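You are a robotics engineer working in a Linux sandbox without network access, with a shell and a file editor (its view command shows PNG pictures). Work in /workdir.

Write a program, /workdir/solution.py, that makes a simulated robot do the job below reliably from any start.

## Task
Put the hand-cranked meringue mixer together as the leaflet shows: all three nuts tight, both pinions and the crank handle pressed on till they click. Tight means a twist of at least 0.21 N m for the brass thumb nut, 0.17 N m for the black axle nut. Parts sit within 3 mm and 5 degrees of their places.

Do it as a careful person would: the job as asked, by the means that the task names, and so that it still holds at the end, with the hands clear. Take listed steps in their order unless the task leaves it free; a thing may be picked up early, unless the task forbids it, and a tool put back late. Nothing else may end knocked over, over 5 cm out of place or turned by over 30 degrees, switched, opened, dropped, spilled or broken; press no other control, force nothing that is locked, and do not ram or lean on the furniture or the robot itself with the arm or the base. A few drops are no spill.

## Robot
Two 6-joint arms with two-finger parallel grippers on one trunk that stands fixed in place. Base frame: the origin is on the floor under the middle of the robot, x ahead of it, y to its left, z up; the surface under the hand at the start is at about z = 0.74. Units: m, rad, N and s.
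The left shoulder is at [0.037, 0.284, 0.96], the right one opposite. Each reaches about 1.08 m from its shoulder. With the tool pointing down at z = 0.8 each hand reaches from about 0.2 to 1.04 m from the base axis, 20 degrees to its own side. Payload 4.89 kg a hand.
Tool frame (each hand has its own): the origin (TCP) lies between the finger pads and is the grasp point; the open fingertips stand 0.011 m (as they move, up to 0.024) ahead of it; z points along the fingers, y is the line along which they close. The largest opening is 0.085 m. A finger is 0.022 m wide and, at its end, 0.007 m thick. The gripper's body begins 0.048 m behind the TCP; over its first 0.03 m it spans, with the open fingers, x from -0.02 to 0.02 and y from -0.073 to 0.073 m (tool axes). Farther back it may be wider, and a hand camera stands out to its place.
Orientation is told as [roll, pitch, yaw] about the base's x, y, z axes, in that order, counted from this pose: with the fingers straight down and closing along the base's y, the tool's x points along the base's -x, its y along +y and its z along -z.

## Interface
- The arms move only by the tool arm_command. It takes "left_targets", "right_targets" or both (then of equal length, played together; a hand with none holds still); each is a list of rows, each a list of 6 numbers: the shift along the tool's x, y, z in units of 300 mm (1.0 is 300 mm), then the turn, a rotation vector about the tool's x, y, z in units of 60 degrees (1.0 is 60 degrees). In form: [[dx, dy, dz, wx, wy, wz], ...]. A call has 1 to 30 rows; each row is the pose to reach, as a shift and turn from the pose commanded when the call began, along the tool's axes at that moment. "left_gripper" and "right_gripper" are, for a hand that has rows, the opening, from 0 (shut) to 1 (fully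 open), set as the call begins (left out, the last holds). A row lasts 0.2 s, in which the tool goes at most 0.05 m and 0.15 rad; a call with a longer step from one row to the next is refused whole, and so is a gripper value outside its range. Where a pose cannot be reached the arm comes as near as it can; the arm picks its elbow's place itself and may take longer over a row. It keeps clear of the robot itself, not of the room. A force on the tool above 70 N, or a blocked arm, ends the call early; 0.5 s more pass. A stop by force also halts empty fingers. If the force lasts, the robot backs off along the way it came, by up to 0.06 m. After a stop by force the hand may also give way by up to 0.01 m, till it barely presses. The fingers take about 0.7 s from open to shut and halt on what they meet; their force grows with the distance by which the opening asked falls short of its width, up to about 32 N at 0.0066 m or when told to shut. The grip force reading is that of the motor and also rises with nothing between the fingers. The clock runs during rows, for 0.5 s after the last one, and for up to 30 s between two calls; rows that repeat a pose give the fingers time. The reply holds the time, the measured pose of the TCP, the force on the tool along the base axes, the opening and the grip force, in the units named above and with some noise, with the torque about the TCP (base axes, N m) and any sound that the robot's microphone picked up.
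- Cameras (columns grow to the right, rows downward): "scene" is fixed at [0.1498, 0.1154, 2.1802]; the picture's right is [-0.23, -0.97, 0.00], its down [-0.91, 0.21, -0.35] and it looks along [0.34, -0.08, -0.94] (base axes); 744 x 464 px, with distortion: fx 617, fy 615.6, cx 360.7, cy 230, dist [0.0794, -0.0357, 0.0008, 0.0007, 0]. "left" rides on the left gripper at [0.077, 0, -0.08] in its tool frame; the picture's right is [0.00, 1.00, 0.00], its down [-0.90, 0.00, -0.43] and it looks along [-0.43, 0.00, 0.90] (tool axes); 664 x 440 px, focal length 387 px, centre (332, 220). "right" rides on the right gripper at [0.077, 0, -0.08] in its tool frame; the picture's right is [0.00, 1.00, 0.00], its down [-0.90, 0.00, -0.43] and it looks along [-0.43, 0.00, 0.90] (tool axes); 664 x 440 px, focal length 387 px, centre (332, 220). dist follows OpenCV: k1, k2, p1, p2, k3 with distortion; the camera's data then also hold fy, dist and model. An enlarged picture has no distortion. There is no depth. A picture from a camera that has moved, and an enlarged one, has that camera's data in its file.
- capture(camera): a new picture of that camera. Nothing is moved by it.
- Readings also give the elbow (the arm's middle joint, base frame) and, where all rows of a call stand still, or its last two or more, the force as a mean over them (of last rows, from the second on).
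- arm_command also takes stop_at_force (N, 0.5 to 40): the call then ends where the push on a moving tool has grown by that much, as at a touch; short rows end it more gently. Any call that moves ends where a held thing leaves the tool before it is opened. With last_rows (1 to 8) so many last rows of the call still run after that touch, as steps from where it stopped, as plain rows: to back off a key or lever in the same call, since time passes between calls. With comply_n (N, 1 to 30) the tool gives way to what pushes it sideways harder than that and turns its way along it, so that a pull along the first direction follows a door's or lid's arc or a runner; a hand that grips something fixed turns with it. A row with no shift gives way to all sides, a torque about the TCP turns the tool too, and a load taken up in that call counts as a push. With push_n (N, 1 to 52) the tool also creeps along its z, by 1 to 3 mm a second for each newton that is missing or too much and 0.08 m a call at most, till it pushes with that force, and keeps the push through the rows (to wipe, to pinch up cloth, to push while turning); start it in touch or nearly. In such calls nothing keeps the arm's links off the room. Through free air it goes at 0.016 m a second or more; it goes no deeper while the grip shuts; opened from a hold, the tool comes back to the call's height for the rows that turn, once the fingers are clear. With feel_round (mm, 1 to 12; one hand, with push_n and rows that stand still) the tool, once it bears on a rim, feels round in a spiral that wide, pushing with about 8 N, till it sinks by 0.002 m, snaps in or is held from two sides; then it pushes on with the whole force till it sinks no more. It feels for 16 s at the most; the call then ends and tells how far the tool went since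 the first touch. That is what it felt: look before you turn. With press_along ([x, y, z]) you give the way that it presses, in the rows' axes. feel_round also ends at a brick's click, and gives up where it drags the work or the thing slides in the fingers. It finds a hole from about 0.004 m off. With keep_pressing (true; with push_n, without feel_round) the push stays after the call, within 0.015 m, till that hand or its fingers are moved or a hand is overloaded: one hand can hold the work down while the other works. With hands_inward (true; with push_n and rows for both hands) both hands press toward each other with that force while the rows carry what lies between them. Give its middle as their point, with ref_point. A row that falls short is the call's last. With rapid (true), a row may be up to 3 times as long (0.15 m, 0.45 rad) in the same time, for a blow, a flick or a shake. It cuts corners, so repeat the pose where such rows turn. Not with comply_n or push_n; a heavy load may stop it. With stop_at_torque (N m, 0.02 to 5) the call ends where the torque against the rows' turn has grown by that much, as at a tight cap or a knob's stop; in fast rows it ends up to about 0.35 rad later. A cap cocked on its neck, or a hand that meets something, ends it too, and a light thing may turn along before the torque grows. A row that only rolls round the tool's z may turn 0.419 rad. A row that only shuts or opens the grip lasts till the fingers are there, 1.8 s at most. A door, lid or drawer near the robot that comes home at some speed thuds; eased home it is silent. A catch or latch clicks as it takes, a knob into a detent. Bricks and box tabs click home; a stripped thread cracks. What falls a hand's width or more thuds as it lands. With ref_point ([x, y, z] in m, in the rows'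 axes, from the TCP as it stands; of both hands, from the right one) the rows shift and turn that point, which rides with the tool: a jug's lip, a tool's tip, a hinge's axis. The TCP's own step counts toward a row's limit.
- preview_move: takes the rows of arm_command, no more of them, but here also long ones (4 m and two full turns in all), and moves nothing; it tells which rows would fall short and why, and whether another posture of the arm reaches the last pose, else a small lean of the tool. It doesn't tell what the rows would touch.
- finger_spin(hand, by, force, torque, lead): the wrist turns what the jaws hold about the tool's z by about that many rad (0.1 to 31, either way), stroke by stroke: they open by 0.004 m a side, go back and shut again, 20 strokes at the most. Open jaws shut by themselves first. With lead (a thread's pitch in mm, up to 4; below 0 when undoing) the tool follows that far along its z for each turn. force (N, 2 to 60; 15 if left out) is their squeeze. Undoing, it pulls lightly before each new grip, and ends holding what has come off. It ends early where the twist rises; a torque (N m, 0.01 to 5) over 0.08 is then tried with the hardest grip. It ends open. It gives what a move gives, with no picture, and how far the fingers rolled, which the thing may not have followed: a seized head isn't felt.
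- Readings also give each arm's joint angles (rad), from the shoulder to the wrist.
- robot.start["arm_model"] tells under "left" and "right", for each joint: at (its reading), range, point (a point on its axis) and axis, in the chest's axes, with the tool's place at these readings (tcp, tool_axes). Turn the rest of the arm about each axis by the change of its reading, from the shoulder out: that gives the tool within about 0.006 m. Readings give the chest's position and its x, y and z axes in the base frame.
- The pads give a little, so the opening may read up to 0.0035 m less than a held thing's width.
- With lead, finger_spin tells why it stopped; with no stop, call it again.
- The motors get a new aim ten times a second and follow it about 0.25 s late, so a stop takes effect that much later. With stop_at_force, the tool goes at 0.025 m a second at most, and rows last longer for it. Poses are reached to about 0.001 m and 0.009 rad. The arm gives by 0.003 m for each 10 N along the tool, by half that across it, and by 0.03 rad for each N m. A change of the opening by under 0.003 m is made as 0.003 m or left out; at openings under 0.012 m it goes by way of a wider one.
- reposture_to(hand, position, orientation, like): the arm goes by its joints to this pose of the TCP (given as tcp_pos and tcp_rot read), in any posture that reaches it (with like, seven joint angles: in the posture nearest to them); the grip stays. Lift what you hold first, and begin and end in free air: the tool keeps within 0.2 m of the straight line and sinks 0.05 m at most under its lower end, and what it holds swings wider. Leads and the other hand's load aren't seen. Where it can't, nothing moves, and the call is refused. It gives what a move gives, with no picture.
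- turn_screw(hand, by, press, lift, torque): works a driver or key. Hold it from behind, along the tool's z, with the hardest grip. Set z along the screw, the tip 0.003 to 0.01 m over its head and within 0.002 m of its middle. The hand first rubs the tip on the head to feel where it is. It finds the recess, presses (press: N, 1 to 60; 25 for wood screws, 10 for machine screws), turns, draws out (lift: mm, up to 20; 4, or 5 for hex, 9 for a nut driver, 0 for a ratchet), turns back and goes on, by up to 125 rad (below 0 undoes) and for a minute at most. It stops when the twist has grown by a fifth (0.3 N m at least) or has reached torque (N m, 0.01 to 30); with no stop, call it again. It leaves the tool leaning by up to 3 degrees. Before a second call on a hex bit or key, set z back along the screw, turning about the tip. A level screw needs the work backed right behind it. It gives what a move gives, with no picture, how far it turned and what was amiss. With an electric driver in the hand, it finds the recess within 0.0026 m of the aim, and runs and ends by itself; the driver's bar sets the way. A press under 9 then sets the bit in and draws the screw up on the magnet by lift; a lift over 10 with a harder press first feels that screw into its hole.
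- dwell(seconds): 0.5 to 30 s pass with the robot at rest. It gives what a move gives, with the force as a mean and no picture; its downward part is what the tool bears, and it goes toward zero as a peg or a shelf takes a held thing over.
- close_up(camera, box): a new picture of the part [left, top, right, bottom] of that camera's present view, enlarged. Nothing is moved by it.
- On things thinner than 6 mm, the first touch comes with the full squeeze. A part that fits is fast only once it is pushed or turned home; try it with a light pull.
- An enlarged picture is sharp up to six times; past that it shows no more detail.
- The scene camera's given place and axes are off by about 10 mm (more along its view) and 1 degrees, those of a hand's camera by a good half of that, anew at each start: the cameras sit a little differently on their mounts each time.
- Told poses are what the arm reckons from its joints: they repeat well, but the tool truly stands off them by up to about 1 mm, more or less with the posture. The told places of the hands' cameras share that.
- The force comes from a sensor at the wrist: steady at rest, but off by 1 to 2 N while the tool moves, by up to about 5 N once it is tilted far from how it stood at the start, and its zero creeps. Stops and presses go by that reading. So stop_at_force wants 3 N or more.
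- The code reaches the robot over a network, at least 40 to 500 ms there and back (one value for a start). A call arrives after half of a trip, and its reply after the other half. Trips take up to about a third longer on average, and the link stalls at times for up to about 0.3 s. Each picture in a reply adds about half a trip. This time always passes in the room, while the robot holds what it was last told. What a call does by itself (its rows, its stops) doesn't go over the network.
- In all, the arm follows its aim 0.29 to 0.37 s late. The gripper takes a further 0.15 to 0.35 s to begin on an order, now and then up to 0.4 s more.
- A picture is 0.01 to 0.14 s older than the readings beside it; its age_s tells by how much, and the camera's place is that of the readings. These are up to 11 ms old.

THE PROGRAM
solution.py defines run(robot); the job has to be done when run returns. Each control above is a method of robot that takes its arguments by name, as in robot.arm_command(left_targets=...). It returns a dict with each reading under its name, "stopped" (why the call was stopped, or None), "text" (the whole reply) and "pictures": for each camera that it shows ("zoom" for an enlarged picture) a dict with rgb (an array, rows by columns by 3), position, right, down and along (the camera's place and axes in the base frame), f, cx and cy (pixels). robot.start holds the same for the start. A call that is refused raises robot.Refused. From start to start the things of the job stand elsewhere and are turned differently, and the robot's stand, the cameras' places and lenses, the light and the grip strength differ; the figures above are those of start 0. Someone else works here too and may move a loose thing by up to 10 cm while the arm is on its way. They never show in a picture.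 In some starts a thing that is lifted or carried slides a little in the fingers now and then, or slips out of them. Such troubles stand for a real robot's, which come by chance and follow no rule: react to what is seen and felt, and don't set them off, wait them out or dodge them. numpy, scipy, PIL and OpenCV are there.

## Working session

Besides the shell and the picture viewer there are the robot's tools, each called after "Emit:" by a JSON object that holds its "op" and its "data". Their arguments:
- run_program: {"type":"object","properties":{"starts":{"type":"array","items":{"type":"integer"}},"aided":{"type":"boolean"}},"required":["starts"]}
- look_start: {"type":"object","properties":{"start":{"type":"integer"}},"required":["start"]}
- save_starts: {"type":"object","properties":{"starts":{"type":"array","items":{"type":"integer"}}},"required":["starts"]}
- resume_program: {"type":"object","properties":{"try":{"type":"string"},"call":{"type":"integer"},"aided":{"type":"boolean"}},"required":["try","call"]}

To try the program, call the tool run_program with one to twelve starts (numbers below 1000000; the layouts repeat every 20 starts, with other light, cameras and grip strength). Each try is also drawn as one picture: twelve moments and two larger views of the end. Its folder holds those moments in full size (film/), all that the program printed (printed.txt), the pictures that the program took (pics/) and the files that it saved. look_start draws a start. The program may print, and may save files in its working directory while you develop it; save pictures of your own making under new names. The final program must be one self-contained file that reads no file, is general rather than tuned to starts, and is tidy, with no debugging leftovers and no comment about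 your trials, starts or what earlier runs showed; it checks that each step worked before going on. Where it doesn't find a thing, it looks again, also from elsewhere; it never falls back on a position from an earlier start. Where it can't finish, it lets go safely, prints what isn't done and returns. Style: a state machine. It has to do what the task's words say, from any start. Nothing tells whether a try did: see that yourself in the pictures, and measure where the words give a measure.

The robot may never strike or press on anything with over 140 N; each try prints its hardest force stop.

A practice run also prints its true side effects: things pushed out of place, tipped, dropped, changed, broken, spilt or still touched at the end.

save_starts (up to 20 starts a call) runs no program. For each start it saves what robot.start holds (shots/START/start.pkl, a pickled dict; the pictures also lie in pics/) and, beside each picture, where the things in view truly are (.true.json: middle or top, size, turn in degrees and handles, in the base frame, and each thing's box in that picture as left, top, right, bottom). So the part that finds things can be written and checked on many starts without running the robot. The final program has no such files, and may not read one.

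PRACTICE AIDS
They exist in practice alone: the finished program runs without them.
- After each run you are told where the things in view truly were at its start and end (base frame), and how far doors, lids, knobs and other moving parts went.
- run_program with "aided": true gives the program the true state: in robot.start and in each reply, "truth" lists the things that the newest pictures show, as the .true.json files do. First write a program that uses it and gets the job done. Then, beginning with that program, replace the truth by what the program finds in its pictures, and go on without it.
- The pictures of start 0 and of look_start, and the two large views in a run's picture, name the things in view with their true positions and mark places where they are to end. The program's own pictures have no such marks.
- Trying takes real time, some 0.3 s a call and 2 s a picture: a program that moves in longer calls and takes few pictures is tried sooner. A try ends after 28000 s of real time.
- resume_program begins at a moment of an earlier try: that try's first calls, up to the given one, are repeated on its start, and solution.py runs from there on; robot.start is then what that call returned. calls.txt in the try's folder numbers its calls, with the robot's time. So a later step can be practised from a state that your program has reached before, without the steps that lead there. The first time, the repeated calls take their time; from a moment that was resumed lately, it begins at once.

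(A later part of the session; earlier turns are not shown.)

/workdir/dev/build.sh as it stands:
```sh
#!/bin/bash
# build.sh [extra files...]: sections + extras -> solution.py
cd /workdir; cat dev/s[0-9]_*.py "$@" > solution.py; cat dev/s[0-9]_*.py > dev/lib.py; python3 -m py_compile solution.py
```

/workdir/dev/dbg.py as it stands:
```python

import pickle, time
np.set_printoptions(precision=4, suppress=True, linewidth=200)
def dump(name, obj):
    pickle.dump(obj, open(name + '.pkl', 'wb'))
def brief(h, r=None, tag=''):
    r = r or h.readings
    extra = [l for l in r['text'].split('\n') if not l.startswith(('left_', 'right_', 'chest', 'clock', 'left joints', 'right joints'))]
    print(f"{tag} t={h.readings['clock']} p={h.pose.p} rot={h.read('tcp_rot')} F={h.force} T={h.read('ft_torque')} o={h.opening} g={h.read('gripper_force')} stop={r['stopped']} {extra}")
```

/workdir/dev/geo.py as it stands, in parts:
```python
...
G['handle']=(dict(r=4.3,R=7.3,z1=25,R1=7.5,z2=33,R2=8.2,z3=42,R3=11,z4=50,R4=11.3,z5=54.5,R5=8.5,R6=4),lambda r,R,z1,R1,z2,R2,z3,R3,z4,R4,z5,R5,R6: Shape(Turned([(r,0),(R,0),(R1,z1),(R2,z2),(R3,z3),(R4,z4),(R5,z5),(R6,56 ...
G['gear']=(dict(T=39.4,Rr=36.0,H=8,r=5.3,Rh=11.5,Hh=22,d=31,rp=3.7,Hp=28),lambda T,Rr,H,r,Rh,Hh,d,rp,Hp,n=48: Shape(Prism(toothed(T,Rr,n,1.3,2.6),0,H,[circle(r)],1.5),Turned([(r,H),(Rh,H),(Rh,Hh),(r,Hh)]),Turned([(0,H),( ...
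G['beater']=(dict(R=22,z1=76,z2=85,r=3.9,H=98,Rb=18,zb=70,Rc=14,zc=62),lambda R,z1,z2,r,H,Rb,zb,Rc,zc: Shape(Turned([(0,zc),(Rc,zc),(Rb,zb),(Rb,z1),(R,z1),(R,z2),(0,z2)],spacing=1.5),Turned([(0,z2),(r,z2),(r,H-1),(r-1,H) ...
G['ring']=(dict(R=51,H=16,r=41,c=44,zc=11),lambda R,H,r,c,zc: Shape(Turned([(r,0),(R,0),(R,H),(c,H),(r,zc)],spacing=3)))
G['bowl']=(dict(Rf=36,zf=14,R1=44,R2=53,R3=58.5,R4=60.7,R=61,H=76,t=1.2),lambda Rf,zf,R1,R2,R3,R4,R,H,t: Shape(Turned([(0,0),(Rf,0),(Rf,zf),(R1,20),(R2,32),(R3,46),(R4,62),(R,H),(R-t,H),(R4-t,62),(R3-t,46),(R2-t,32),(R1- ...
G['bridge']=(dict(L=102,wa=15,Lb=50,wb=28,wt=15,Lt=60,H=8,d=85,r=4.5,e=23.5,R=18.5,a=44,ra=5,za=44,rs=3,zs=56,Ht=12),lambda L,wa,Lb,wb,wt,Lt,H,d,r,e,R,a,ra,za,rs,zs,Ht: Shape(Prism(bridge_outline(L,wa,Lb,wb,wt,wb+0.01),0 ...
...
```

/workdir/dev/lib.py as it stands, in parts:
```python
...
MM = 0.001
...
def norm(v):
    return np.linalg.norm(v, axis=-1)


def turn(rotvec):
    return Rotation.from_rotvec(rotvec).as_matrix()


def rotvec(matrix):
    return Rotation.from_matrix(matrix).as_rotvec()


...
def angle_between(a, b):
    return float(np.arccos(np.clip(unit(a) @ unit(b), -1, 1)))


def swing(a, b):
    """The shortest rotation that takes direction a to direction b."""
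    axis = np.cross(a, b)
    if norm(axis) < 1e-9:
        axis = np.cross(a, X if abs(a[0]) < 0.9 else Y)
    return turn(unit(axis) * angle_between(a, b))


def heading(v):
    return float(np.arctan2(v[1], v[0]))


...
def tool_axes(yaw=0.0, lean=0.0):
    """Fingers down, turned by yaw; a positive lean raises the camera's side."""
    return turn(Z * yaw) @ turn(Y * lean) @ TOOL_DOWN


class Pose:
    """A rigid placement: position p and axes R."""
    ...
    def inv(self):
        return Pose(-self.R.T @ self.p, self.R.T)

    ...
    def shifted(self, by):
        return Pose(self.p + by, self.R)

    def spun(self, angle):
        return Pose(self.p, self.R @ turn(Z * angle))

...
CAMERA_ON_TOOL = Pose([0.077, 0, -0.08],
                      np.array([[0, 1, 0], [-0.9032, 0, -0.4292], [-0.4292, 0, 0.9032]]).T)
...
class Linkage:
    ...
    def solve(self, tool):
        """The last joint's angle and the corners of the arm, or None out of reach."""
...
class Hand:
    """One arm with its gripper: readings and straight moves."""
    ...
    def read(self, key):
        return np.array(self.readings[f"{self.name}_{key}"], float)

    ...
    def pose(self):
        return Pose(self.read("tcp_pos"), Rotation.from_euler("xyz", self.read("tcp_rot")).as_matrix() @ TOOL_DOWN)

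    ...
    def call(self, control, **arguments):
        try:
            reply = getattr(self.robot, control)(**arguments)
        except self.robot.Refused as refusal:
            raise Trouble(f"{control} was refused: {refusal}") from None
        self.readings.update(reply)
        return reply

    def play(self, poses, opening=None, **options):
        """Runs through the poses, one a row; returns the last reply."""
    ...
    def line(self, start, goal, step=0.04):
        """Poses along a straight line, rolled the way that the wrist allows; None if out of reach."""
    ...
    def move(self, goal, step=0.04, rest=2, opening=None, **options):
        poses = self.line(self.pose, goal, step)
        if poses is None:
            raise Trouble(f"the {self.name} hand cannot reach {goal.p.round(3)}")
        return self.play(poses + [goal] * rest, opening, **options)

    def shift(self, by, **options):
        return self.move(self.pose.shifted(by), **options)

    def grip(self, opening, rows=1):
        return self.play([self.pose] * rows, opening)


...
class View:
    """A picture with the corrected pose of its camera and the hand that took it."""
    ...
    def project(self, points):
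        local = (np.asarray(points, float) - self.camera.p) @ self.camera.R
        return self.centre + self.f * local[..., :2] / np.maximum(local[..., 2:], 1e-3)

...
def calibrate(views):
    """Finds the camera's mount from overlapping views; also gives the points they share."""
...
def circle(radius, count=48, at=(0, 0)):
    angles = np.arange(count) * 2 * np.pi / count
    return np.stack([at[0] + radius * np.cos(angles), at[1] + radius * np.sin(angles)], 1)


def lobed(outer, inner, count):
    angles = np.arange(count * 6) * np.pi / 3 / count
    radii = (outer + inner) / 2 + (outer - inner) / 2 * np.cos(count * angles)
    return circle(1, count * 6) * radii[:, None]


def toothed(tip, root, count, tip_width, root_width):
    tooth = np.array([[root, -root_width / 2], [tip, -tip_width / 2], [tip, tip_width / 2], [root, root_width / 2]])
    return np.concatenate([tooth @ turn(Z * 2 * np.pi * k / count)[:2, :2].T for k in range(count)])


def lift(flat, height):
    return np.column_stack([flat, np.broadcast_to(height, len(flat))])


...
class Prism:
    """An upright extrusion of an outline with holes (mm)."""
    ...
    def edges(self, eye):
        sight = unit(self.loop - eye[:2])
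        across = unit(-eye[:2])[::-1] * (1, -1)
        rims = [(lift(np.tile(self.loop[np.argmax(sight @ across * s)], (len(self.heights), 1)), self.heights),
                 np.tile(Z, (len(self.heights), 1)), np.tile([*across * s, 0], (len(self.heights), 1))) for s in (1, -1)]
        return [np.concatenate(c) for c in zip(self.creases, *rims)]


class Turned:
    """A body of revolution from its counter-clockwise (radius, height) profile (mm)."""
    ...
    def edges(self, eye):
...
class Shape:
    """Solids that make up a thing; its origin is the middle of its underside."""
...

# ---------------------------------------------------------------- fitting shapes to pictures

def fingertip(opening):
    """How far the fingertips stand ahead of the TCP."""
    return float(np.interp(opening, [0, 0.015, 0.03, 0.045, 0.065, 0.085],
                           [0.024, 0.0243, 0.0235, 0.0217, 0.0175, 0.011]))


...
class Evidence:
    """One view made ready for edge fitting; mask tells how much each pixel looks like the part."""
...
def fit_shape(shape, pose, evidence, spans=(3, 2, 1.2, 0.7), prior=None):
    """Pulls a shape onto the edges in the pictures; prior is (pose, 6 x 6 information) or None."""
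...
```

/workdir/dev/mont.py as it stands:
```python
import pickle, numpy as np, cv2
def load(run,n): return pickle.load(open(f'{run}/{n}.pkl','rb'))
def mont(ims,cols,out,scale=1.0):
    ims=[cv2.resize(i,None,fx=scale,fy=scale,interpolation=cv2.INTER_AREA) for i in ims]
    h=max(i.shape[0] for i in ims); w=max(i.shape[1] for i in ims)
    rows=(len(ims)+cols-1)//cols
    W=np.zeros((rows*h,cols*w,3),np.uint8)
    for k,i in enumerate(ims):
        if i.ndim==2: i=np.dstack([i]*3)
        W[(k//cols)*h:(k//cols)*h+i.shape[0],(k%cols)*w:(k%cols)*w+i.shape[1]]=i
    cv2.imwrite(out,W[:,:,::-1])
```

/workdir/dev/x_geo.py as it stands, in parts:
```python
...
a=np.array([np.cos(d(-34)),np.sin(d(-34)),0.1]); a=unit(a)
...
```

View /workdir/v/a.png

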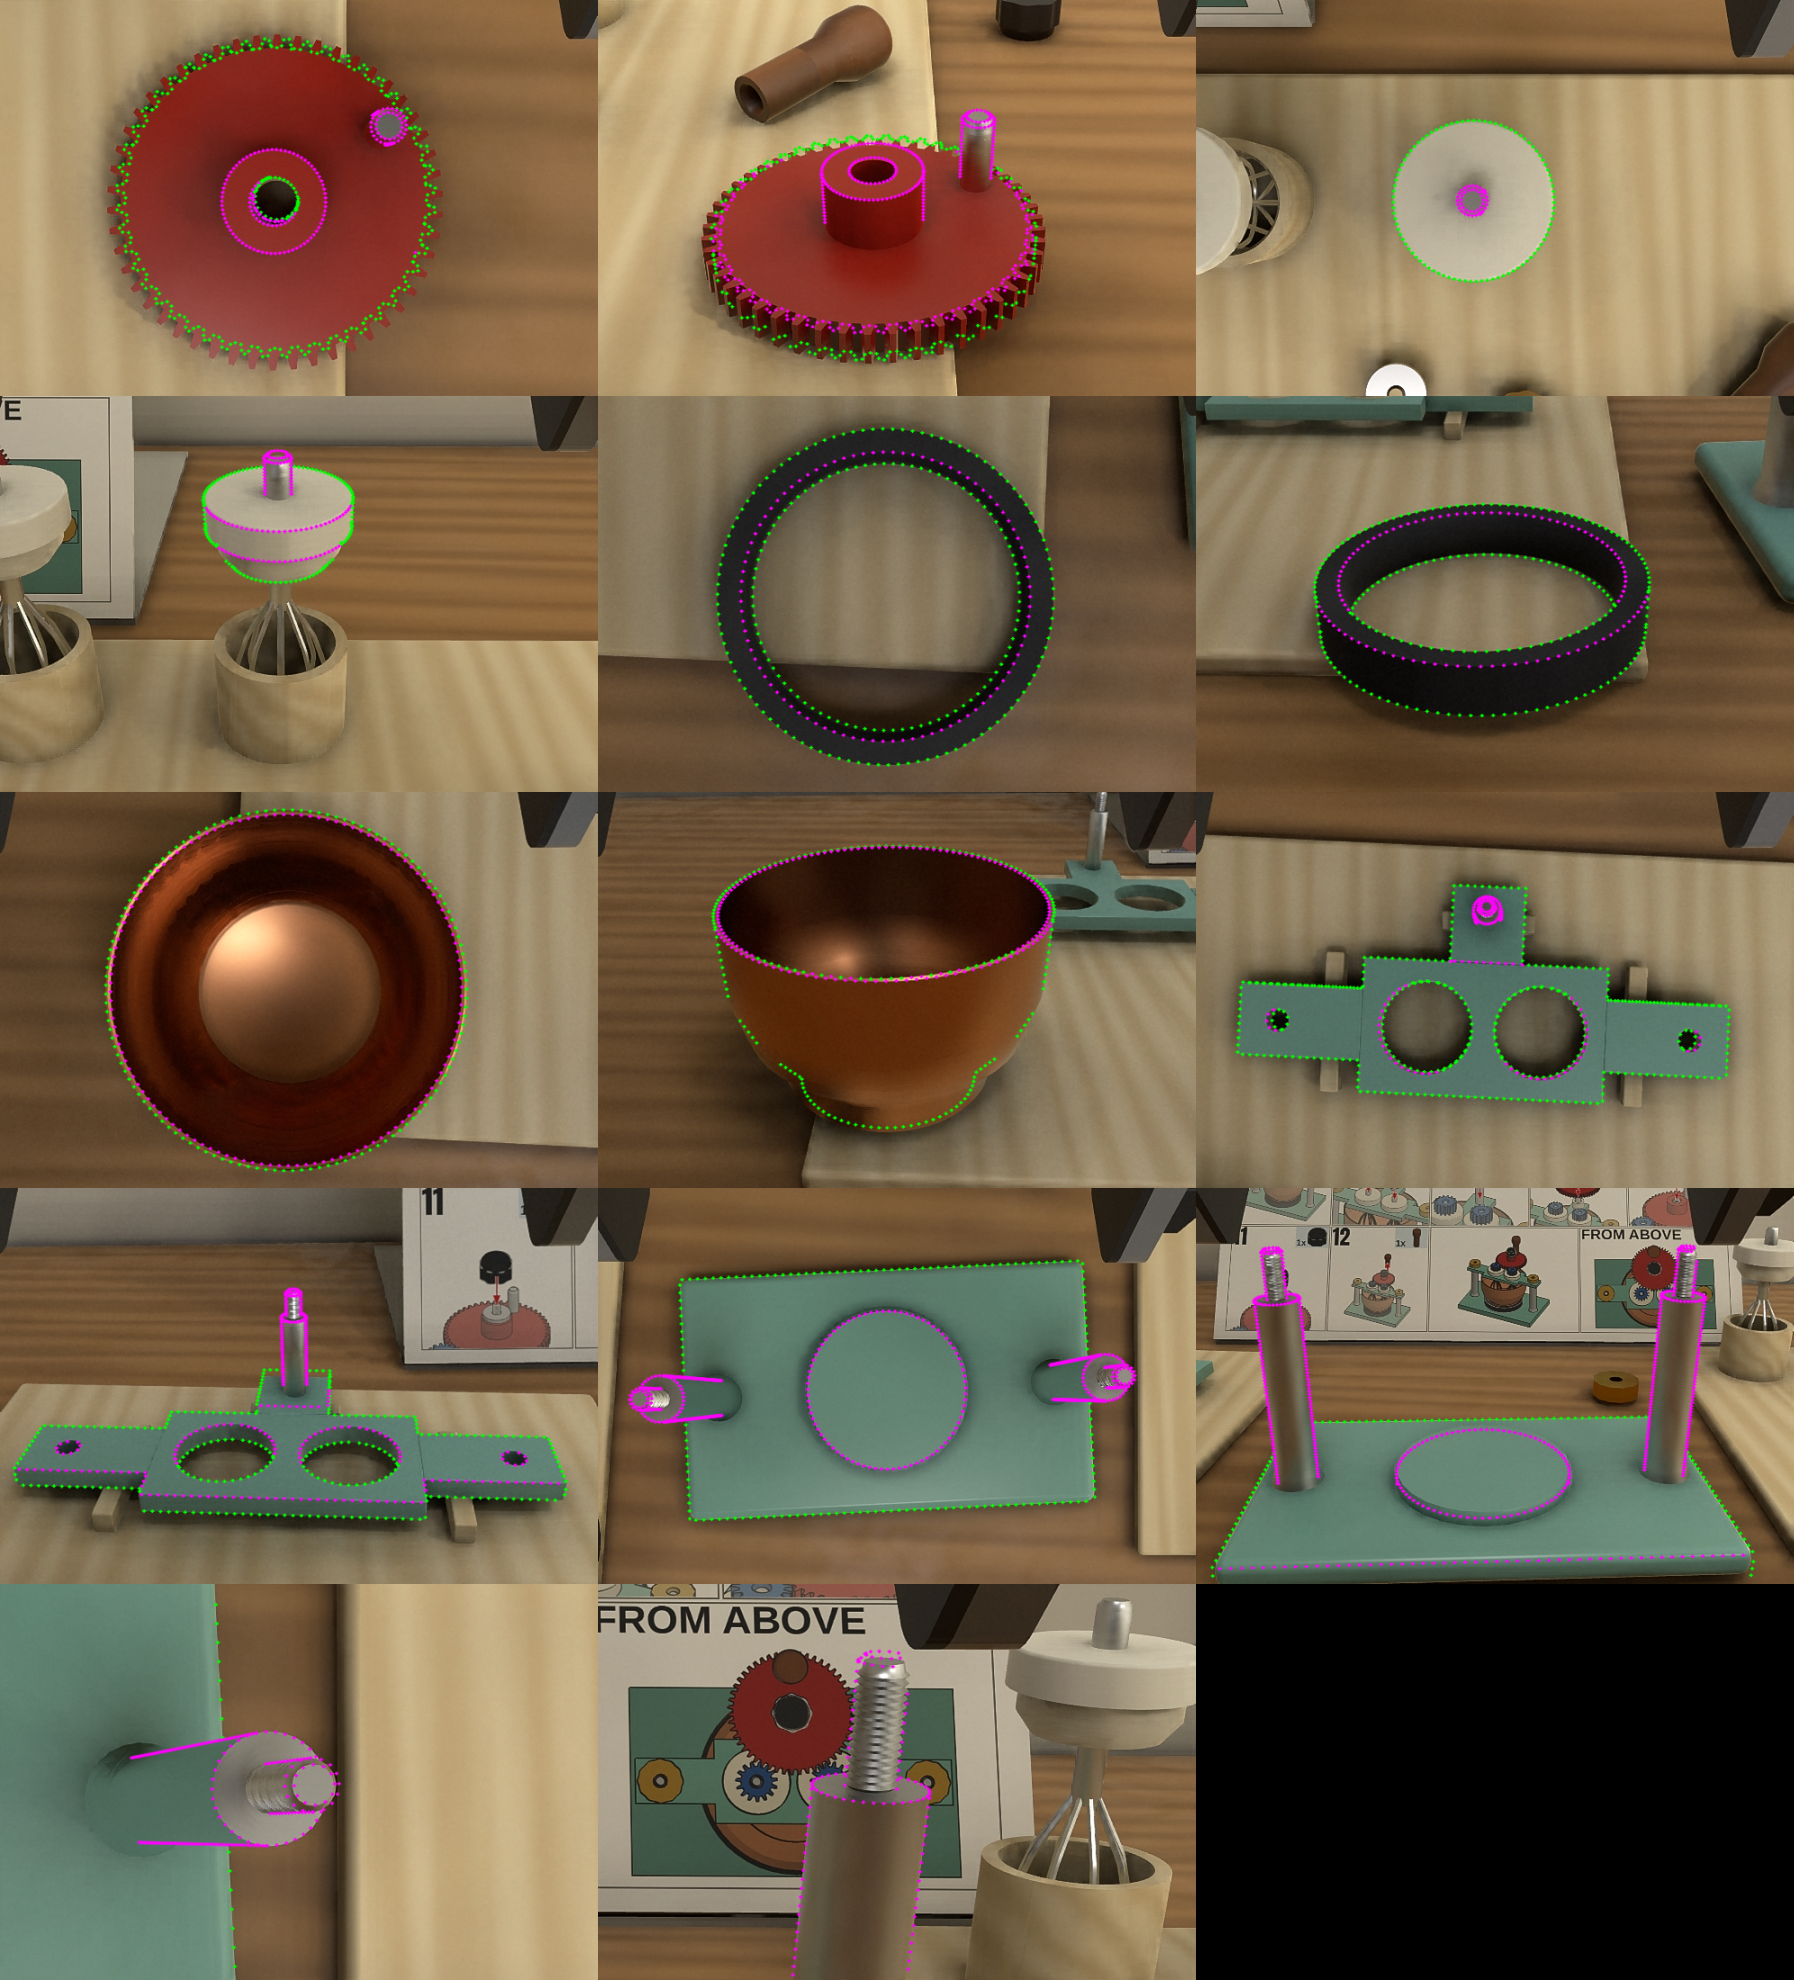

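```bash
cd /workdir; sed -i 's/n=48/n=50/; s/T=39.4,Rr=36.0/T=40.8,Rr=37.4/; s/Ht=12/Ht=8.1/' dev/geo.py
python3 - <<'EOF'
import re
s=open('dev/geo.py').read()
s=s.replace("G['ring']=(dict(R=51,H=16,r=41,c=44,zc=11),lambda R,H,r,c,zc: Shape(Turned([(r,0),(R,0),(R,H),(c,H),(r,zc)],spacing=3)))",
"G['ring']=(dict(R=51,H=16,r=41,c=44,zc=10,b=42.7,zb=3),lambda R,H,r,c,zc,b,zb: Shape(Turned([(b,0),(R,0),(R,H),(c,H),(r,zc),(r,zb)],spacing=3)))")
s=s.replace("Rf=36,zf=14,R1=44","Rf=38,zf=14,R1=46").replace("R2=53,R3=58.5","R2=55,R3=59.5")
open('dev/geo.py','w').write(s)
EOF
python3 dev/x_geo.py gear ring bowl bridge
python3 - <<'EOF'
import sys; sys.path.insert(0,'dev')
from geo import *
from mont import *
# rectified side view of bowl on the vertical plane through its axis, 10 mm grid
M=Pose(*pickle.load(open(f'runs/004_start0/mount_left.pkl','rb'))[:2])
v=View(load('runs/003_start0','bowl1')[0],M,0.085)
c=np.array([.5836,.4238,.7495])
im=np.clip(v.rgb*1.5,0,255).astype(np.uint8).copy()
for r,z in [(36,0),(38,0),(38,10),(40,14),(47,20),(54,31),(59.5,46)]:
    for q in v.project(c+lift(circle(r*MM,90),z*MM)): cv2.circle(im,(int(q[0]),int(q[1])),0,(0,255,0) if z else (0,255,255),-1)
mont([im[::-1,::-1][200:400,130:530]],1,'v/a.png',2.5)
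EOF
```

```text
gear {'T': 41.22, 'Rr': 37.94, 'H': 7.95, 'r': 5.39, 'Rh': 11.95, 'Hh': 21.88, 'd': 30.74, 'rp': 3.18, 'Hp': 28.74} [ 606.42 -372.12  748.57] [ 0. -0.  1.] -58.1 0.9
ring {'R': 50.97, 'H': 15.96, 'r': 42.66, 'c': 43.85, 'zc': 10.0, 'b': 44.07, 'zb': 0.8} [532.42 222.19 750.27] [-0. -0.  1.] 0.0 0.94
bowl {'Rf': 39.13, 'zf': 14.26, 'R1': 46.22, 'R2': 55.08, 'R3': 59.88, 'R4': 60.51, 'R': 60.97, 'H': 76.07, 't': 1.64} [583.72 423.81 750.25] [ 0. -0.  1.] -0.0 0.87
bridge {'L': 102.04, 'wa': 15.06, 'Lb': 51.09, 'wb': 28.06, 'wt': 15.04, 'Lt': 60.0, 'H': 7.49, 'd': 86.18, 'r': 4.54, 'e': 24.08, 'R': 19.32, 'a': 45.88, 'ra': 5.09, 'za': 43.83, 'rs': 3.03, 'zs': 55.53, 'Ht': 7.7} [724.7  300.63 759.68] [-0. -0.  1.] -3.6 0.93
```

View /workdir/v/a.png

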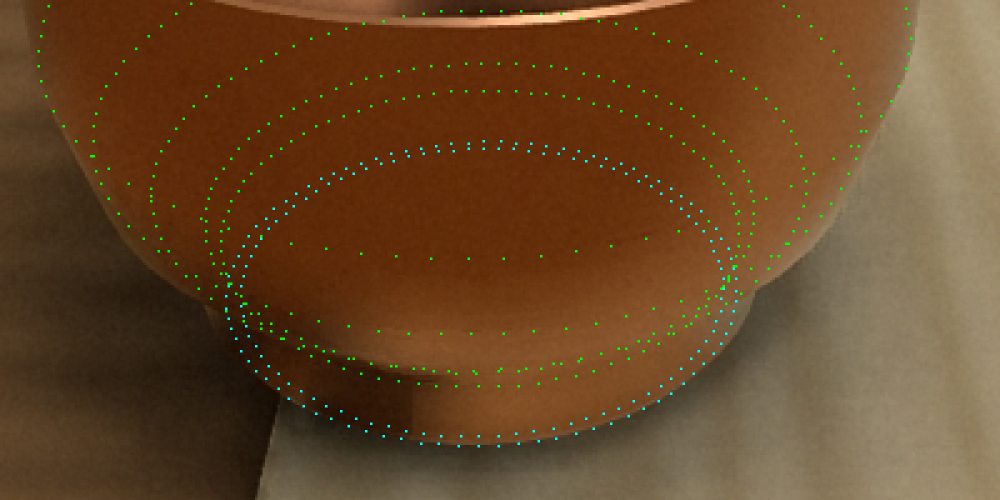

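```bash
cd /workdir
cat > dev/s4_parts.py <<'EOF'

# ---------------------------------------------------------------- the mixer's parts (mm)

POST, SOCKET, AXLE, CRANK = 86.0, 24.0, 45.9, 31.0


def mirrored(half):
    return half + [(x, -y) for x, y in reversed(half)]


def pin(radius, low, high):
    return [(0, low), (radius, low), (radius, high - 1), (radius - 1, high), (0, high)]


def stud(radius, low, shoulder, thread, high):
    return [(0, low), (radius, low), (radius, shoulder)] + pin(thread, shoulder, high)[1:]


SHAPES = {
    "stand": Shape(
        Prism(mirrored([(-61.8, -104.3), (61.8, -104.3)]), 0.6, 11.4, spacing=4),
        Turned([(0, 11), (40, 11), (40, 18), (0, 18)], spacing=3),
        *(Turned(stud(9, 11, 100, 3.9, 122), (0, s * POST), 2, painted=False) for s in (1, -1)), period=np.pi),
    "ring": Shape(Turned([(42.7, 0), (51, 0), (51, 16), (43.9, 16), (41.5, 12), (41.5, 2)], spacing=3)),
    "bowl": Shape(Turned([(0, 0), (38, 0), (41, 6), (41, 14), (46.2, 20), (55, 32), (59.9, 46), (60.6, 62), (61, 76),
                          (59.4, 76), (59, 62), (58.3, 46), (53.4, 32), (44.6, 21), (39, 15), (0, 15)], spacing=3)),
    "bridge": Shape(
        Prism(mirrored([(-28, -51), (-15, -51), (-15, -102), (15, -102), (15, -51), (28, -51), (28, -15), (60, -15)]),
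              0, 8, [circle(r, 48, (0, s * y)) for r, y in ((4.5, POST), (19.3, SOCKET)) for s in (1, -1)], 2.5),
        Turned(stud(5, 8, 44, 3, 56), (AXLE, 0), painted=False), period=2 * np.pi),
    "thumb nut": Shape(Prism(lobed(14.7, 14.1, 12), 4, 14, [circle(4.2)]),
                       Turned([(4.2, 0), (10, 0), (10, 4), (4.2, 4)]), period=np.pi / 6),
    "beater": Shape(
        Turned([(0, 64), (15, 64), (18.8, 69.5), (18.8, 75.5), (21.9, 75.5), (21.9, 85), (0, 85)], spacing=1.5),
        Turned(pin(3.9, 85, 98), painted=False)),
    "pinion": Shape(Prism(toothed(13.35, 9.95, 15, 1.5, 2.5), 0, 13, [circle(4.3)], 0.9), period=2 * np.pi / 15),
    "spacer": Shape(Turned([(6.5, 0), (10.5, 0), (10.5, 13), (6.5, 13), (5.4, 11.4), (5.4, 1.6)])),
    "gear": Shape(Prism(toothed(41.25, 37.95, 50, 1.4, 2.6), 0, 8, [circle(5.4)], 2.3),
                  Turned([(5.4, 8), (12, 8), (12, 22), (5.4, 22)]),
                  Turned(pin(3.7, 8, 28), (CRANK, 0), painted=False), period=2 * np.pi),
    "washer": Shape(Turned([(3.4, 0), (11, 0), (11, 3), (3.4, 3)])),
    "cap nut": Shape(Prism(lobed(13.1, 11.85, 8), 0, 11, [circle(4)]),
                     Turned([(0, 11), (11.1, 11), (11.1, 13.5), (10.3, 15), (9, 15.8), (7, 16), (0, 16)]),
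                     period=np.pi / 4),
    "handle": Shape(Turned([(5.3, 0), (7.75, 0), (7.75, 31.5), (11.2, 40), (11.3, 50), (10.6, 53), (8.7, 55),
                            (4, 56), (0, 56), (0, 20), (4, 20), (4, 2)])),
}

EOF
cat > dev/t_lib.py <<'EOF'
D = np.radians
def look(h, P, rad):
    camera = h.pose @ h.mount
    local = camera.inv(P); f = 386.8
    uv = np.array([332, 220]) + f * local[:2] / local[2]
    half = np.minimum(max(rad * f / local[2], 37) * np.array([664 / 440, 1]), [332, 220])
    c = np.clip(uv, half, [664, 440] - half)
    r = h.robot.close_up(camera=h.name, box=[int(v) for v in (*(c - half), *(c + half))]) if half[1] < 200 else h.robot.capture(camera=h.name)
    pic = r['pictures'].get('zoom') or r['pictures'][h.name]
    h.readings['truth'] = r.get('truth')
    return View(pic, h.mount, h.opening)
def overlay(ev,shape,pose,im=None,gain=1.4):
    if im is None: im=np.clip(ev.view.rgb*gain,0,255).astype(np.uint8).copy()
    e=ev.edges(shape,pose)
    for q,o in zip(ev.view.project(pose(e[0])),e[3]): cv2.circle(im,(int(round(q[0]*16)),int(round(q[1]*16))),18,(0,255,0) if o else (255,0,255),-1,cv2.LINE_AA,4)
    return im
N=[0]
def save(tag, ev, *sp):
    im=None
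    for s,p in sp: im=overlay(ev,s,p,im)
    N[0]+=1
    cv2.imwrite(f'o{N[0]:03d}_{tag}.jpg', im[::-1,::-1,::-1])
    v=ev.view
    dump(f'd{N[0]:03d}_{tag}', dict(rgb=v.rgb,f=v.f,centre=v.centre,tool=(v.tool.p,v.tool.R),camera=(v.camera.p,v.camera.R),opening=v.opening,poses=[(p.p,p.R) for s,p in sp]))
def aim(h, P, dist, R, up=0.0):
    d = R @ h.mount.R @ np.array([0, -np.sin(up), np.cos(up)])
    return Pose(np.array(P) - d * dist - R @ h.mount.p, R)
def park(h): travel(h, Pose([0.36, h.side * 0.40, 1.02], tool_axes()))
def travel(h, goal, z=0.97):
    p=h.pose
    if norm((goal.p-p.p)[:2])<0.05 and angle_between(goal.R[:,0],p.R[:,0])<0.3: return h.move(goal)
    z=max(z,goal.p[2]); pts=[p]
    if p.p[2]<z-0.005: pts.append(Pose([*p.p[:2],z],p.R))
    pts+= [Pose([*goal.p[:2],z],goal.R),goal]
    poses=[]
    for a,b in zip(pts,pts[1:]): poses+=h.line(a,b)
    return h.play(poses+[goal]*2)
def calib(h):
    V=[]
    for yaw, lean, dist, P in [(0,-0.7,0.42,(0.85,0,0.88)),(-0.9,-0.3,0.40,(0.8,0,0.78)),(-1.5,0.0,0.38,(0.74,0,0.78)),(0,0,0.36,(0.78,0,0.78)),(0.9,-0.3,0.38,(0.78,-0.03*h.side,0.78)),(0,-0.35,0.42,(0.82,0,0.8))]:
        g = aim(h, P, dist, tool_axes(yaw*h.side, lean), 0.1)
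        if h.linkage.solve(g) is None: print('unreach',yaw,lean); continue
        h.move(g, rest=3); V.append(View(h.robot.capture(camera=h.name)['pictures'][h.name],h.mount,h.opening))
    h.mount,P=calibrate(V)
    print('mount',h.name,repr(h.mount.p-CAMERA_ON_TOOL.p),repr(rotvec(h.mount.R@CAMERA_ON_TOOL.R.T)),len(P))
def best(shape,pose,evs,spins,prior=None,spans=(3,2,1.2,0.7)):
    return max((fit_shape(shape,pose.spun(a),evs,spans,None if prior is None else (pose.spun(a),prior)) for a in spins),key=lambda f:f.support)
def spins(kind):
    s=SHAPES[kind]
    return np.arange(3)*s.period/3 if 0<s.period<1 else np.arange(3)*D(2.4) if kind=='gear' else [0]
def locate(h,kind,guess,z=0.93):
    s=SHAPES[kind]; c=guess((s.low+s.high)/2); evs=[]
    for dx in (0.06,-0.06):
        travel(h,Pose([c[0]+dx,c[1],z],tool_axes()),z) if dx>0 else h.move(Pose([c[0]+dx,c[1],z],tool_axes()))
        evs.append(Evidence(look(h,c,min(s.reach,0.07)+0.008)))
    f=best(s,guess,evs,spins(kind))
    print('locate',kind,f.pose.p,f.pose.axis,np.degrees(heading(f.pose.R[:,0])).round(1),round(f.support,2), 'bias',evs[1].view.tool.p-h.pose.p)
    for e in evs: save('loc_'+kind,e,(s,f.pose))
    h.bias=evs[1].view.tool.p-h.pose.p
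    return f.pose
def at_tool(h): return h.pose.shifted(h.bias)
def goto(h,goal,**k): return h.move(goal.shifted(-h.bias),**k)
def pick(h,kind,pose,tip,yaw,width,extra=0.012):
    """tip: fingertip point (world)"""
    g=Pose(tip+Z*fingertip(width),tool_axes(yaw))
    h.grip(width+extra)
    travel(h,g.shifted(Z*0.04),0.93)
    r=goto(h,g.shifted(Z*0.01),step=0.015,rest=0)
    r=goto(h,g,step=0.004,stop_at_force=5); brief(h,r,'down')
    r=h.grip(0); brief(h,r,'shut')
    held=at_tool(h).inv@pose
    h.shift(Z*0.03,step=0.01,rest=3); brief(h,None,'lift')
    return inhand(h,kind,held)
def inhand(h,kind,held):
    s=SHAPES[kind]
    v=look(h,(at_tool(h)@held)((s.low+s.high)/2),min(s.reach,0.06)+0.004); e=Evidence(v)
    p=v.tool@held
    f=best(s,p,[e],spins(kind),np.diag([1/0.002**2]*3+[1/0.05**2]*3))
    new=v.tool.inv@f.pose
    print('inhand',kind,held.p*1000,'->',new.p*1000,'axis',new.axis,round(f.support,2))
    save('hand_'+kind,e,(s,f.pose))
    return new
def refit(h,kind,pose,P,rad,screens=(),tag='ref'):
    v=look(h,P,rad); h.bias=v.tool.p-h.pose.p
    e=Evidence(v,screens=[(s,v.tool@p) for s,p in screens]); s=SHAPES[kind]
    f=fit_shape(s,pose,[e],prior=(pose,np.diag([1/0.003**2]*2+[1/0.0005**2]+[1/0.002**2]*2+[1/0.02**2])))
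    print('refit',kind,(f.pose.p-pose.p)*1000,np.degrees(rotvec(f.pose.R@pose.R.T)),round(f.support,2),'bias',h.bias*1000)
    save(tag+'_'+kind,e,(s,f.pose),*[(a,v.tool@b) for a,b in screens])
    return f.pose
def tool_for(seat,held,yaw):
    R=tool_axes(yaw); R=swing(R@held.axis,seat.axis)@R
    return Pose(seat.p-R@held.p,R)
def truth(rd,name): return [t for t in rd['truth'] if name in t['name']]
def tell(h,*names):
    r=h.robot.capture(camera='scene')
    for t in r.get('truth') or []:
        if any(n in t['name'] for n in names): print('   truth',t['name'],t['centre'],t['yaw'],t['tilt'],t['foot_top_z'])
def flat(p,yaw=0): return Pose(p,turn(Z*D(yaw)))
def release(h,width,up=0.04,extra=0.012):
    r=h.grip(width+extra); brief(h,r,'open'); h.shift(Z*up,step=0.015)
EOF
cat > dev/t_m1.py <<'EOF'
def run(robot):
    t0=time.time()
    rd = dict(robot.start)
    L,R = (Hand(robot, n, rd) for n in ('left', 'right'))
    park(L); calib(R); park(R); calib(L)
    stand=locate(L,'stand',flat([.611,.028,.74],-2),0.97)
    seat=lambda x,y,z: stand@Pose(np.array([x,y,z])*MM)
    # ring
    p=locate(L,'ring',flat([.594,.217,.749]))
    held=pick(L,'ring',p,p.p+Y*0.0462+Z*0.0075,0,0.0095)
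    g=tool_for(seat(0,0,12),held,np.pi/2); travel(L,g.shifted(Z*0.03),0.93)
    held=inhand(L,'ring',held); g=tool_for(seat(0,0,12),held,np.pi/2)
    goto(L,g.shifted(Z*0.012),step=0.01); r=goto(L,g.shifted(-Z*0.003),step=0.003,stop_at_force=4); brief(L,r,'place'); print('short',at_tool(L).p-g.p)
    release(L,0.0095); tell(L,'ring','stand')
    # bowl
    p=locate(L,'bowl',flat([.521,.418,.749]),0.97)
    held=pick(L,'bowl',p,p.p+Y*0.060+Z*0.058,0,0.002,0.016)
    g=tool_for(seat(0,0,18),held,np.pi/2); travel(L,g.shifted(Z*0.03),0.97)
    held=inhand(L,'bowl',held); g=tool_for(seat(0,0,18),held,np.pi/2)
    goto(L,g.shifted(Z*0.014),step=0.01); r=goto(L,g.shifted(-Z*0.003),step=0.003,stop_at_force=4); brief(L,r,'place'); print('short',at_tool(L).p-g.p)
    release(L,0.002); tell(L,'bowl','stand')
    # bridge
    b=flat([0,0,0],-3); b.p=np.array([.730,.296,.758])-b.R@[0.016,0,0]
    p=locate(L,'bridge',b,0.95)
    held=pick(L,'bridge',p,p.p-Z*0.002,heading(p.R[:,0]),0.013,0.008)
    g=seat(0,0,100)@held.inv; travel(L,g.shifted(Z*0.035),0.93)
    held=inhand(L,'bridge',held)
    stand=refit(L,'stand',stand,stand([0,0,0.11]),0.12,[(SHAPES['bridge'],held),(SHAPES['bowl'],at_tool(L).inv@seat(0,0,18))])
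    g=seat(0,0,100)@held.inv
    goto(L,g.shifted(Z*0.026),step=0.005); print('err',at_tool(L).p-g.p,rotvec(L.pose.R@g.R.T))
    r=goto(L,g.shifted(-Z*0.003),step=0.003,stop_at_force=4); brief(L,r,'place'); print('short',at_tool(L).p-g.p)
    release(L,0.013,0.06,0.008); park(L); tell(L,'bridge','stand')
    bridge=locate(R,'bridge',seat(0,0,100),0.99)
    # nut
    p=locate(R,'thumb nut',flat([.565,-.215,.749]))
    held=pick(R,'thumb nut',p,p.p+Z*0.003,0,0.029)
    top=bridge@Pose([0,-POST*MM,0.022])
    travel(R,tool_for(top,held,0).shifted(Z*0.012),0.95)
    held=inhand(R,'thumb nut',held)
    bridge=refit(R,'bridge',bridge,top.p-Z*0.01,0.035,[(SHAPES['thumb nut'],held)])
    top=bridge@Pose([0,-POST*MM,0.022]); g=tool_for(top,held,0)
    goto(R,g.shifted(Z*0.003),step=0.004); print('err',at_tool(R).p-g.p,rotvec(R.pose.R@g.R.T))
    r=goto(R,g.shifted(-Z*0.008),step=0.002,stop_at_force=4); brief(R,r,'touch'); print('short',at_tool(R).p-g.p)
    for k in range(5):
        r=R.call('finger_spin',hand='right',by=25,force=15,torque=0.28,lead=1.25); brief(R,r,'spin'); print('short',at_tool(R).p-g.p,time.time()-t0)
        v=look(R,top.p,0.03); save('spun',Evidence(v),(SHAPES['bridge'],bridge))
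        if r['stopped']: break
    R.shift(Z*0.05); tell(R,'thumb','stand')
EOF
sed -i 's/    extra = \[l for l in r\[.text.\].*/    extra = [l for l in r["text"].split("\\n") if not l.startswith(("left_", "right_", "chest", "clock", "left joints", "right joints", "stops so", "stopped in"))]/; s/ stop={r\[.stopped.\]} / stop={(r["stopped"] or "")[:110]} /' dev/dbg.py
dev/build.sh dev/dbg.py dev/t_lib.py dev/t_m1.py
```

```text
(no output)
```

Emit:
{"op": "run_program", "data": {"starts": [19], "aided": true}}

```text
start 19: the program ran to its end; ended at 206 s after 110 calls; force stops 1, the hardest at 73 N; side effects: none; picture: runs/005_start19/film.png
truly, at the start (base frame, m): beater stand middle [0.611, 0.028, 0.801], turned -92.0 degrees; bowl ring middle [0.594, 0.217, 0.757], turned 173.0 degrees; copper bowl middle [0.521, 0.418, 0.787], turned 115.0 degrees; bridge middle [0.73, 0.296, 0.786], turned -93.0 degrees; balloon beater middle [0.765, -0.16, 0.798], turned 90.0 degrees; balloon beater middle [0.57, -0.275, 0.798], turned 124.0 degrees; spacer middle [0.752, -0.088, 0.746], turned 175.0 degrees; big gear middle [0.616, -0.367, 0.763], turned 2.0 degrees; washer middle [0.695, -0.215, 0.759], turned 90.0 degrees; brass thumb nut middle [0.701, -0.164, 0.756], turned -178.0 degrees; pinion middle [0.618, -0.115, 0.755], turned 9.0 degrees; brass thumb nut middle [0.565, -0.215, 0.756], turned 90.0 degrees; pinion middle [0.675, -0.253, 0.755], turned 78.0 degrees; black axle nut middle [0.813, -0.365, 0.757], turned 134.0 degrees; crank handle middle [0.716, -0.34, 0.759], turned 66.0 degrees; drying board middle [0.649, 0.299, 0.749], turned -93.0 degrees
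truly, at the end (base frame, m): beater stand middle [0.611, 0.028, 0.801], turned -92.0 degrees; bowl ring middle [0.61, 0.028, 0.764], turned -98.0 degrees; copper bowl middle [0.61, 0.028, 0.8], turned -153.0 degrees; bridge middle [0.629, 0.027, 0.869], turned -92.0 degrees; balloon beater middle [0.765, -0.16, 0.798], turned 90.0 degrees; balloon beater middle [0.444, -0.538, 0.759], turned -83.0 degrees; spacer middle [0.752, -0.088, 0.746], turned 175.0 degrees; big gear middle [0.616, -0.367, 0.763], turned 2.0 degrees; washer middle [0.695, -0.215, 0.759], turned 90.0 degrees; brass thumb nut middle [0.701, -0.164, 0.756], turned -178.0 degrees; pinion middle [0.618, -0.115, 0.755], turned 9.0 degrees; brass thumb nut middle [0.565, -0.215, 0.756], turned 90.0 degrees; pinion middle [0.675, -0.253, 0.755], turned 78.0 degrees; black axle nut middle [0.813, -0.365, 0.757], turned 134.0 degrees; crank handle middle [0.715, -0.34, 0.759], turned 127.0 degrees; drying board middle [0.67, -0.25, 0.761], turned -90.0 degrees
2.2974] -> [-0.6409  0.2818 22.3964] axis [-0.0133  0.0027 -0.9999] 0.91
refit stand [-0.3571 -0.001  -0.0213] [ 0.0066  0.0223 -0.0121] 0.79 bias [0.4516 0.6045 0.522 ]
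err [0.0004 0.0001 0.026 ] [-0.0013  0.0016 -0.0037]
place t=156.9 p=[0.6095 0.0273 0.8645] rot=[ 0.004 -0.017 -0.044] F=[-0.1 -0.8 -1.3] T=[0.12 0.   0.01] o=0.0088 g=35.6 stop=stopped in row 12 (left hand): the force on the tool changed by as much as was asked; the commanded pose now l []
short [ 0.0003 -0.0003 -0.0007]
open t=158.4 p=[0.6096 0.0273 0.8644] rot=[ 0.004 -0.017 -0.044] F=[ 0.1 -0.5  0.1] T=[0.08 0.   0.02] o=0.0216 g=0.0 stop= []
   truth beater stand [0.611, 0.028, 0.801] -92.0 0 [0.74, 0.862]
   truth bridge [0.629, 0.027, 0.869] -92.0 4 [0.838, 0.901]
locate bridge [0.6105 0.0268 0.8428] [ 0.0773 -0.0033  0.997 ] -2.5 0.89 bias [-0.0003 -0.0009 -0.0002]
locate thumb nut [ 0.565  -0.2152  0.7493] [-0.0083 -0.0068  0.9999] 0.1 0.82 bias [-0.0001 -0.0004  0.0001]
down t=186.3 p=[ 0.5708 -0.2091  0.8115] rot=[-0.096 -0.033  0.005] F=[-0.9  2.3  5. ] T=[-0.32 -0.11  0.01] o=0.0417 g=0.5 stop=stopped in row 2 (right hand): the force on the tool passed its limit at 73 N (the readings are from after the []
shut t=188.7 p=[ 0.5706 -0.2101  0.8102] rot=[-0.073 -0.026  0.005] F=[0.3 0.3 0.3] T=[-0.05  0.04 -0.01] o=0.0 g=26.3 stop= []
lift t=191.0 p=[ 0.5699 -0.2098  0.8402] rot=[-0.073 -0.026  0.005] F=[ 0.   0.  -0.1] T=[-0.01  0.   -0.01] o=0.0 g=25.8 stop= []
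inhand thumb nut [ 7.1792 -0.218  61.0576] -> [ 7.8649  0.1356 61.2507] axis [-0.0177 -0.0675 -0.9975] 0.46
inhand thumb nut [ 7.8649  0.1356 61.2507] -> [ 8.0363 -0.9805 61.3006] axis [-0.0175 -0.0723 -0.9972] 0.5
refit bridge [ 0.033   0.2893 -0.1273] [0.0041 0.0029 0.0528] 0.86 bias [-0.0825 -0.2257  0.0441]
err [0.0002 0.0001 0.003 ] [ 0.0058 -0.0018  0.0012]
touch t=200.3 p=[ 0.6208 -0.0531  0.9171] rot=[-0.07   0.063  0.005] F=[-0.1  0.2  0.4] T=[-0.02 -0.02  0.01] o=0.0 g=26.4 stop= []
short [ 0.0004  0.0003 -0.008 ]
spin t=202.8 p=[ 0.6208 -0.0532  0.9172] rot=[-0.07   0.063  0.005] F=[ 0.1 -0.1  0.4] T=[ 0.   -0.01  0.01] o=0.0 g=26.6 stop=the jaws are shut, and hold nothing ['fingers rolled: 0.0', 'strokes: 0', 'stopped: the jaws are shut, and hold nothing']
short [ 0.0004  0.0002 -0.0079] 230.6328480243683
   truth beater stand [0.611, 0.028, 0.801] -92.0 0 [0.74, 0.862]
   truth brass thumb nut [0.701, -0.164, 0.756] -178.0 0 [0.749, 0.763]
   truth brass thumb nut [0.565, -0.215, 0.756] 90.0 0 [0.749, 0.763]
```

```bash
cd /workdir; cat $(ls -d runs/* | tail -1)/printed.txt | cut -c1-420
```

```text
mount right array([-0.001 ,  0.0079,  0.001 ]) array([-0.014 , -0.0055,  0.0114]) 1603
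mount left array([ 0.0059,  0.0038, -0.0075]) array([-0.0032,  0.0011,  0.0029]) 1718
locate stand [0.6112 0.0283 0.7434] [-0.0026  0.0015  1.    ] -2.5 0.84 bias [0.0007 0.0005 0.0006]
locate ring [0.5944 0.2173 0.7495] [ 0.007  -0.0044  1.    ] -0.0 0.82 bias [0.0005 0.0004 0.0005]
down t=75.5 p=[0.5943 0.263  0.7803] rot=[ 0.005  0.004 -0.002] F=[ 0.3 -1.1  0.8] T=[0.15 0.04 0.01] o=0.0219 g=0.1 stop= []
shut t=77.3 p=[0.5942 0.263  0.7804] rot=[ 0.005  0.002 -0.002] F=[ 1.  -1.   0.7] T=[0.15 0.11 0.01] o=0.0095 g=35.8 stop= []
lift t=79.6 p=[0.5941 0.2633 0.8105] rot=[ 0.005  0.004 -0.002] F=[ 0.8 -0.8 -0.9] T=[ 0.13  0.1  -0.01] o=0.0095 g=36.0 stop= []
inhand ring [  0.1659 -46.3012  31.1967] -> [  0.3021 -45.669   31.175 ] axis [ 0.0003  0.0053 -1.    ] 0.85
inhand ring [  0.3021 -45.669   31.175 ] -> [  0.2332 -45.6356  31.1631] axis [ 0.0004  0.0026 -1.    ] 0.82
place t=89.7 p=[0.565  0.028  0.7874] rot=[0.004 0.    1.572] F=[ 0.4 -0.5  1.3] T=[0.06 0.02 0.01] o=0.0095 g=35.7 stop=stopped in row 7 (left hand): the force on the tool changed by as much as was asked; the commanded pose now li []
short [-0.     -0.0002  0.0014]
open t=91.2 p=[0.565  0.028  0.7874] rot=[0.004 0.    1.572] F=[-0.1 -0.4  1. ] T=[ 0.06 -0.02  0.02] o=0.0216 g=0.0 stop= []
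   truth beater stand [0.611, 0.028, 0.801] -92.0 0 [0.74, 0.862]
   truth bowl ring [0.611, 0.028, 0.764] -97.0 0 [0.756, 0.772]
locate bowl [0.5218 0.4179 0.7493] [-0.0003  0.0022  1.    ] -0.0 0.95 bias [0.0004 0.0004 0.0005]
down t=109.2 p=[0.5213 0.4776 0.8312] rot=[ 0.004 -0.005  0.001] F=[ 0.5 -1.2  0.5] T=[0.17 0.07 0.  ] o=0.0184 g=0.1 stop= []
shut t=110.9 p=[0.5212 0.4775 0.8317] rot=[-0.005 -0.003  0.   ] F=[ 0.  -1.1  1.9] T=[-0.18  0.1  -0.05] o=0.0041 g=32.8 stop= []
lift t=113.2 p=[0.5211 0.4777 0.8613] rot=[0.003 0.    0.001] F=[ 0.8 -0.8 -2.2] T=[ 0.23  0.12 -0.03] o=0.0041 g=32.6 stop= []
inhand bowl [  0.0823 -59.598   83.1848] -> [  0.2895 -59.0633  83.5659] axis [ 0.0017  0.0016 -1.    ] 0.8
inhand bowl [  0.2895 -59.0633  83.5659] -> [  0.1934 -58.9257  83.7102] axis [ 0.0043  0.0191 -0.9998] 0.62
place t=122.9 p=[0.5534 0.0283 0.8535] rot=[0.007 0.    1.576] F=[ 0.3 -0.8 -1. ] T=[ 0.11  0.07 -0.01] o=0.0036 g=32.3 stop=stopped in row 5 (left hand): the force on the tool changed by as much as was asked; the commanded pose now li []
short [ 0.0002 -0.0003  0.008 ]
open t=124.5 p=[0.5535 0.0284 0.8535] rot=[0.012 0.007 1.567] F=[ 0.7 -0.4  0.3] T=[ 0.07  0.1  -0.01] o=0.0139 g=0.0 stop= []
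   truth beater stand [0.611, 0.028, 0.801] -92.0 0 [0.74, 0.862]
   truth bowl ring [0.61, 0.028, 0.764] -98.0 0 [0.756, 0.772]
   truth copper bowl [0.61, 0.028, 0.8] -153.0 0 [0.762, 0.838]
locate bridge [0.7142 0.2966 0.7591] [-0.0006  0.0021  1.    ] -2.7 0.92 bias [0.0007 0.0003 0.0008]
down t=142.2 p=[0.7131 0.2969 0.7802] rot=[ 0.     0.    -0.046] F=[ 0.7 -1.5 -0.2] T=[0.2 0.1 0. ] o=0.0207 g=0.1 stop= []
shut t=143.9 p=[0.7131 0.2969 0.7803] rot=[ 0.     0.    -0.046] F=[ 0.4 -1.  -0.1] T=[0.29 0.06 0.01] o=0.0088 g=35.7 stop= []
lift t=146.3 p=[0.7136 0.2968 0.8102] rot=[ 0.     0.    -0.046] F=[ 0.5 -0.5 -2.3] T=[ 0.06  0.1  -0.03] o=0.0088 g=35.4 stop= []
inhand bridge [-0.3547 -0.5374 22.0603] -> [-0.6308  0.1531 22.2974] axis [-0.0165  0.0002 -0.9998] 0.9
inhand bridge [-0.6308  0.1531 22.2974] -> [-0.6409  0.2818 22.3964] axis [-0.0133  0.0027 -0.9999] 0.91
refit stand [-0.3571 -0.001  -0.0213] [ 0.0066  0.0223 -0.0121] 0.79 bias [0.4516 0.6045 0.522 ]
err [0.0004 0.0001 0.026 ] [-0.0013  0.0016 -0.0037]
place t=156.9 p=[0.6095 0.0273 0.8645] rot=[ 0.004 -0.017 -0.044] F=[-0.1 -0.8 -1.3] T=[0.12 0.   0.01] o=0.0088 g=35.6 stop=stopped in row 12 (left hand): the force on the tool changed by as much as was asked; the commanded pose now l []
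short [ 0.0003 -0.0003 -0.0007]
open t=158.4 p=[0.6096 0.0273 0.8644] rot=[ 0.004 -0.017 -0.044] F=[ 0.1 -0.5  0.1] T=[0.08 0.   0.02] o=0.0216 g=0.0 stop= []
   truth beater stand [0.611, 0.028, 0.801] -92.0 0 [0.74, 0.862]
   truth bridge [0.629, 0.027, 0.869] -92.0 4 [0.838, 0.901]
locate bridge [0.6105 0.0268 0.8428] [ 0.0773 -0.0033  0.997 ] -2.5 0.89 bias [-0.0003 -0.0009 -0.0002]
locate thumb nut [ 0.565  -0.2152  0.7493] [-0.0083 -0.0068  0.9999] 0.1 0.82 bias [-0.0001 -0.0004  0.0001]
down t=186.3 p=[ 0.5708 -0.2091  0.8115] rot=[-0.096 -0.033  0.005] F=[-0.9  2.3  5. ] T=[-0.32 -0.11  0.01] o=0.0417 g=0.5 stop=stopped in row 2 (right hand): the force on the tool passed its limit at 73 N (the readings are from after the []
shut t=188.7 p=[ 0.5706 -0.2101  0.8102] rot=[-0.073 -0.026  0.005] F=[0.3 0.3 0.3] T=[-0.05  0.04 -0.01] o=0.0 g=26.3 stop= []
lift t=191.0 p=[ 0.5699 -0.2098  0.8402] rot=[-0.073 -0.026  0.005] F=[ 0.   0.  -0.1] T=[-0.01  0.   -0.01] o=0.0 g=25.8 stop= []
inhand thumb nut [ 7.1792 -0.218  61.0576] -> [ 7.8649  0.1356 61.2507] axis [-0.0177 -0.0675 -0.9975] 0.46
inhand thumb nut [ 7.8649  0.1356 61.2507] -> [ 8.0363 -0.9805 61.3006] axis [-0.0175 -0.0723 -0.9972] 0.5
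refit bridge [ 0.033   0.2893 -0.1273] [0.0041 0.0029 0.0528] 0.86 bias [-0.0825 -0.2257  0.0441]
err [0.0002 0.0001 0.003 ] [ 0.0058 -0.0018  0.0012]
touch t=200.3 p=[ 0.6208 -0.0531  0.9171] rot=[-0.07   0.063  0.005] F=[-0.1  0.2  0.4] T=[-0.02 -0.02  0.01] o=0.0 g=26.4 stop= []
short [ 0.0004  0.0003 -0.008 ]
spin t=202.8 p=[ 0.6208 -0.0532  0.9172] rot=[-0.07   0.063  0.005] F=[ 0.1 -0.1  0.4] T=[ 0.   -0.01  0.01] o=0.0 g=26.6 stop=the jaws are shut, and hold nothing ['fingers rolled: 0.0', 'strokes: 0', 'stopped: the jaws are shut, and hold nothing']
short [ 0.0004  0.0002 -0.0079] 230.6328480243683
   truth beater stand [0.611, 0.028, 0.801] -92.0 0 [0.74, 0.862]
   truth brass thumb nut [0.701, -0.164, 0.756] -178.0 0 [0.749, 0.763]
   truth brass thumb nut [0.565, -0.215, 0.756] 90.0 0 [0.749, 0.763]
```

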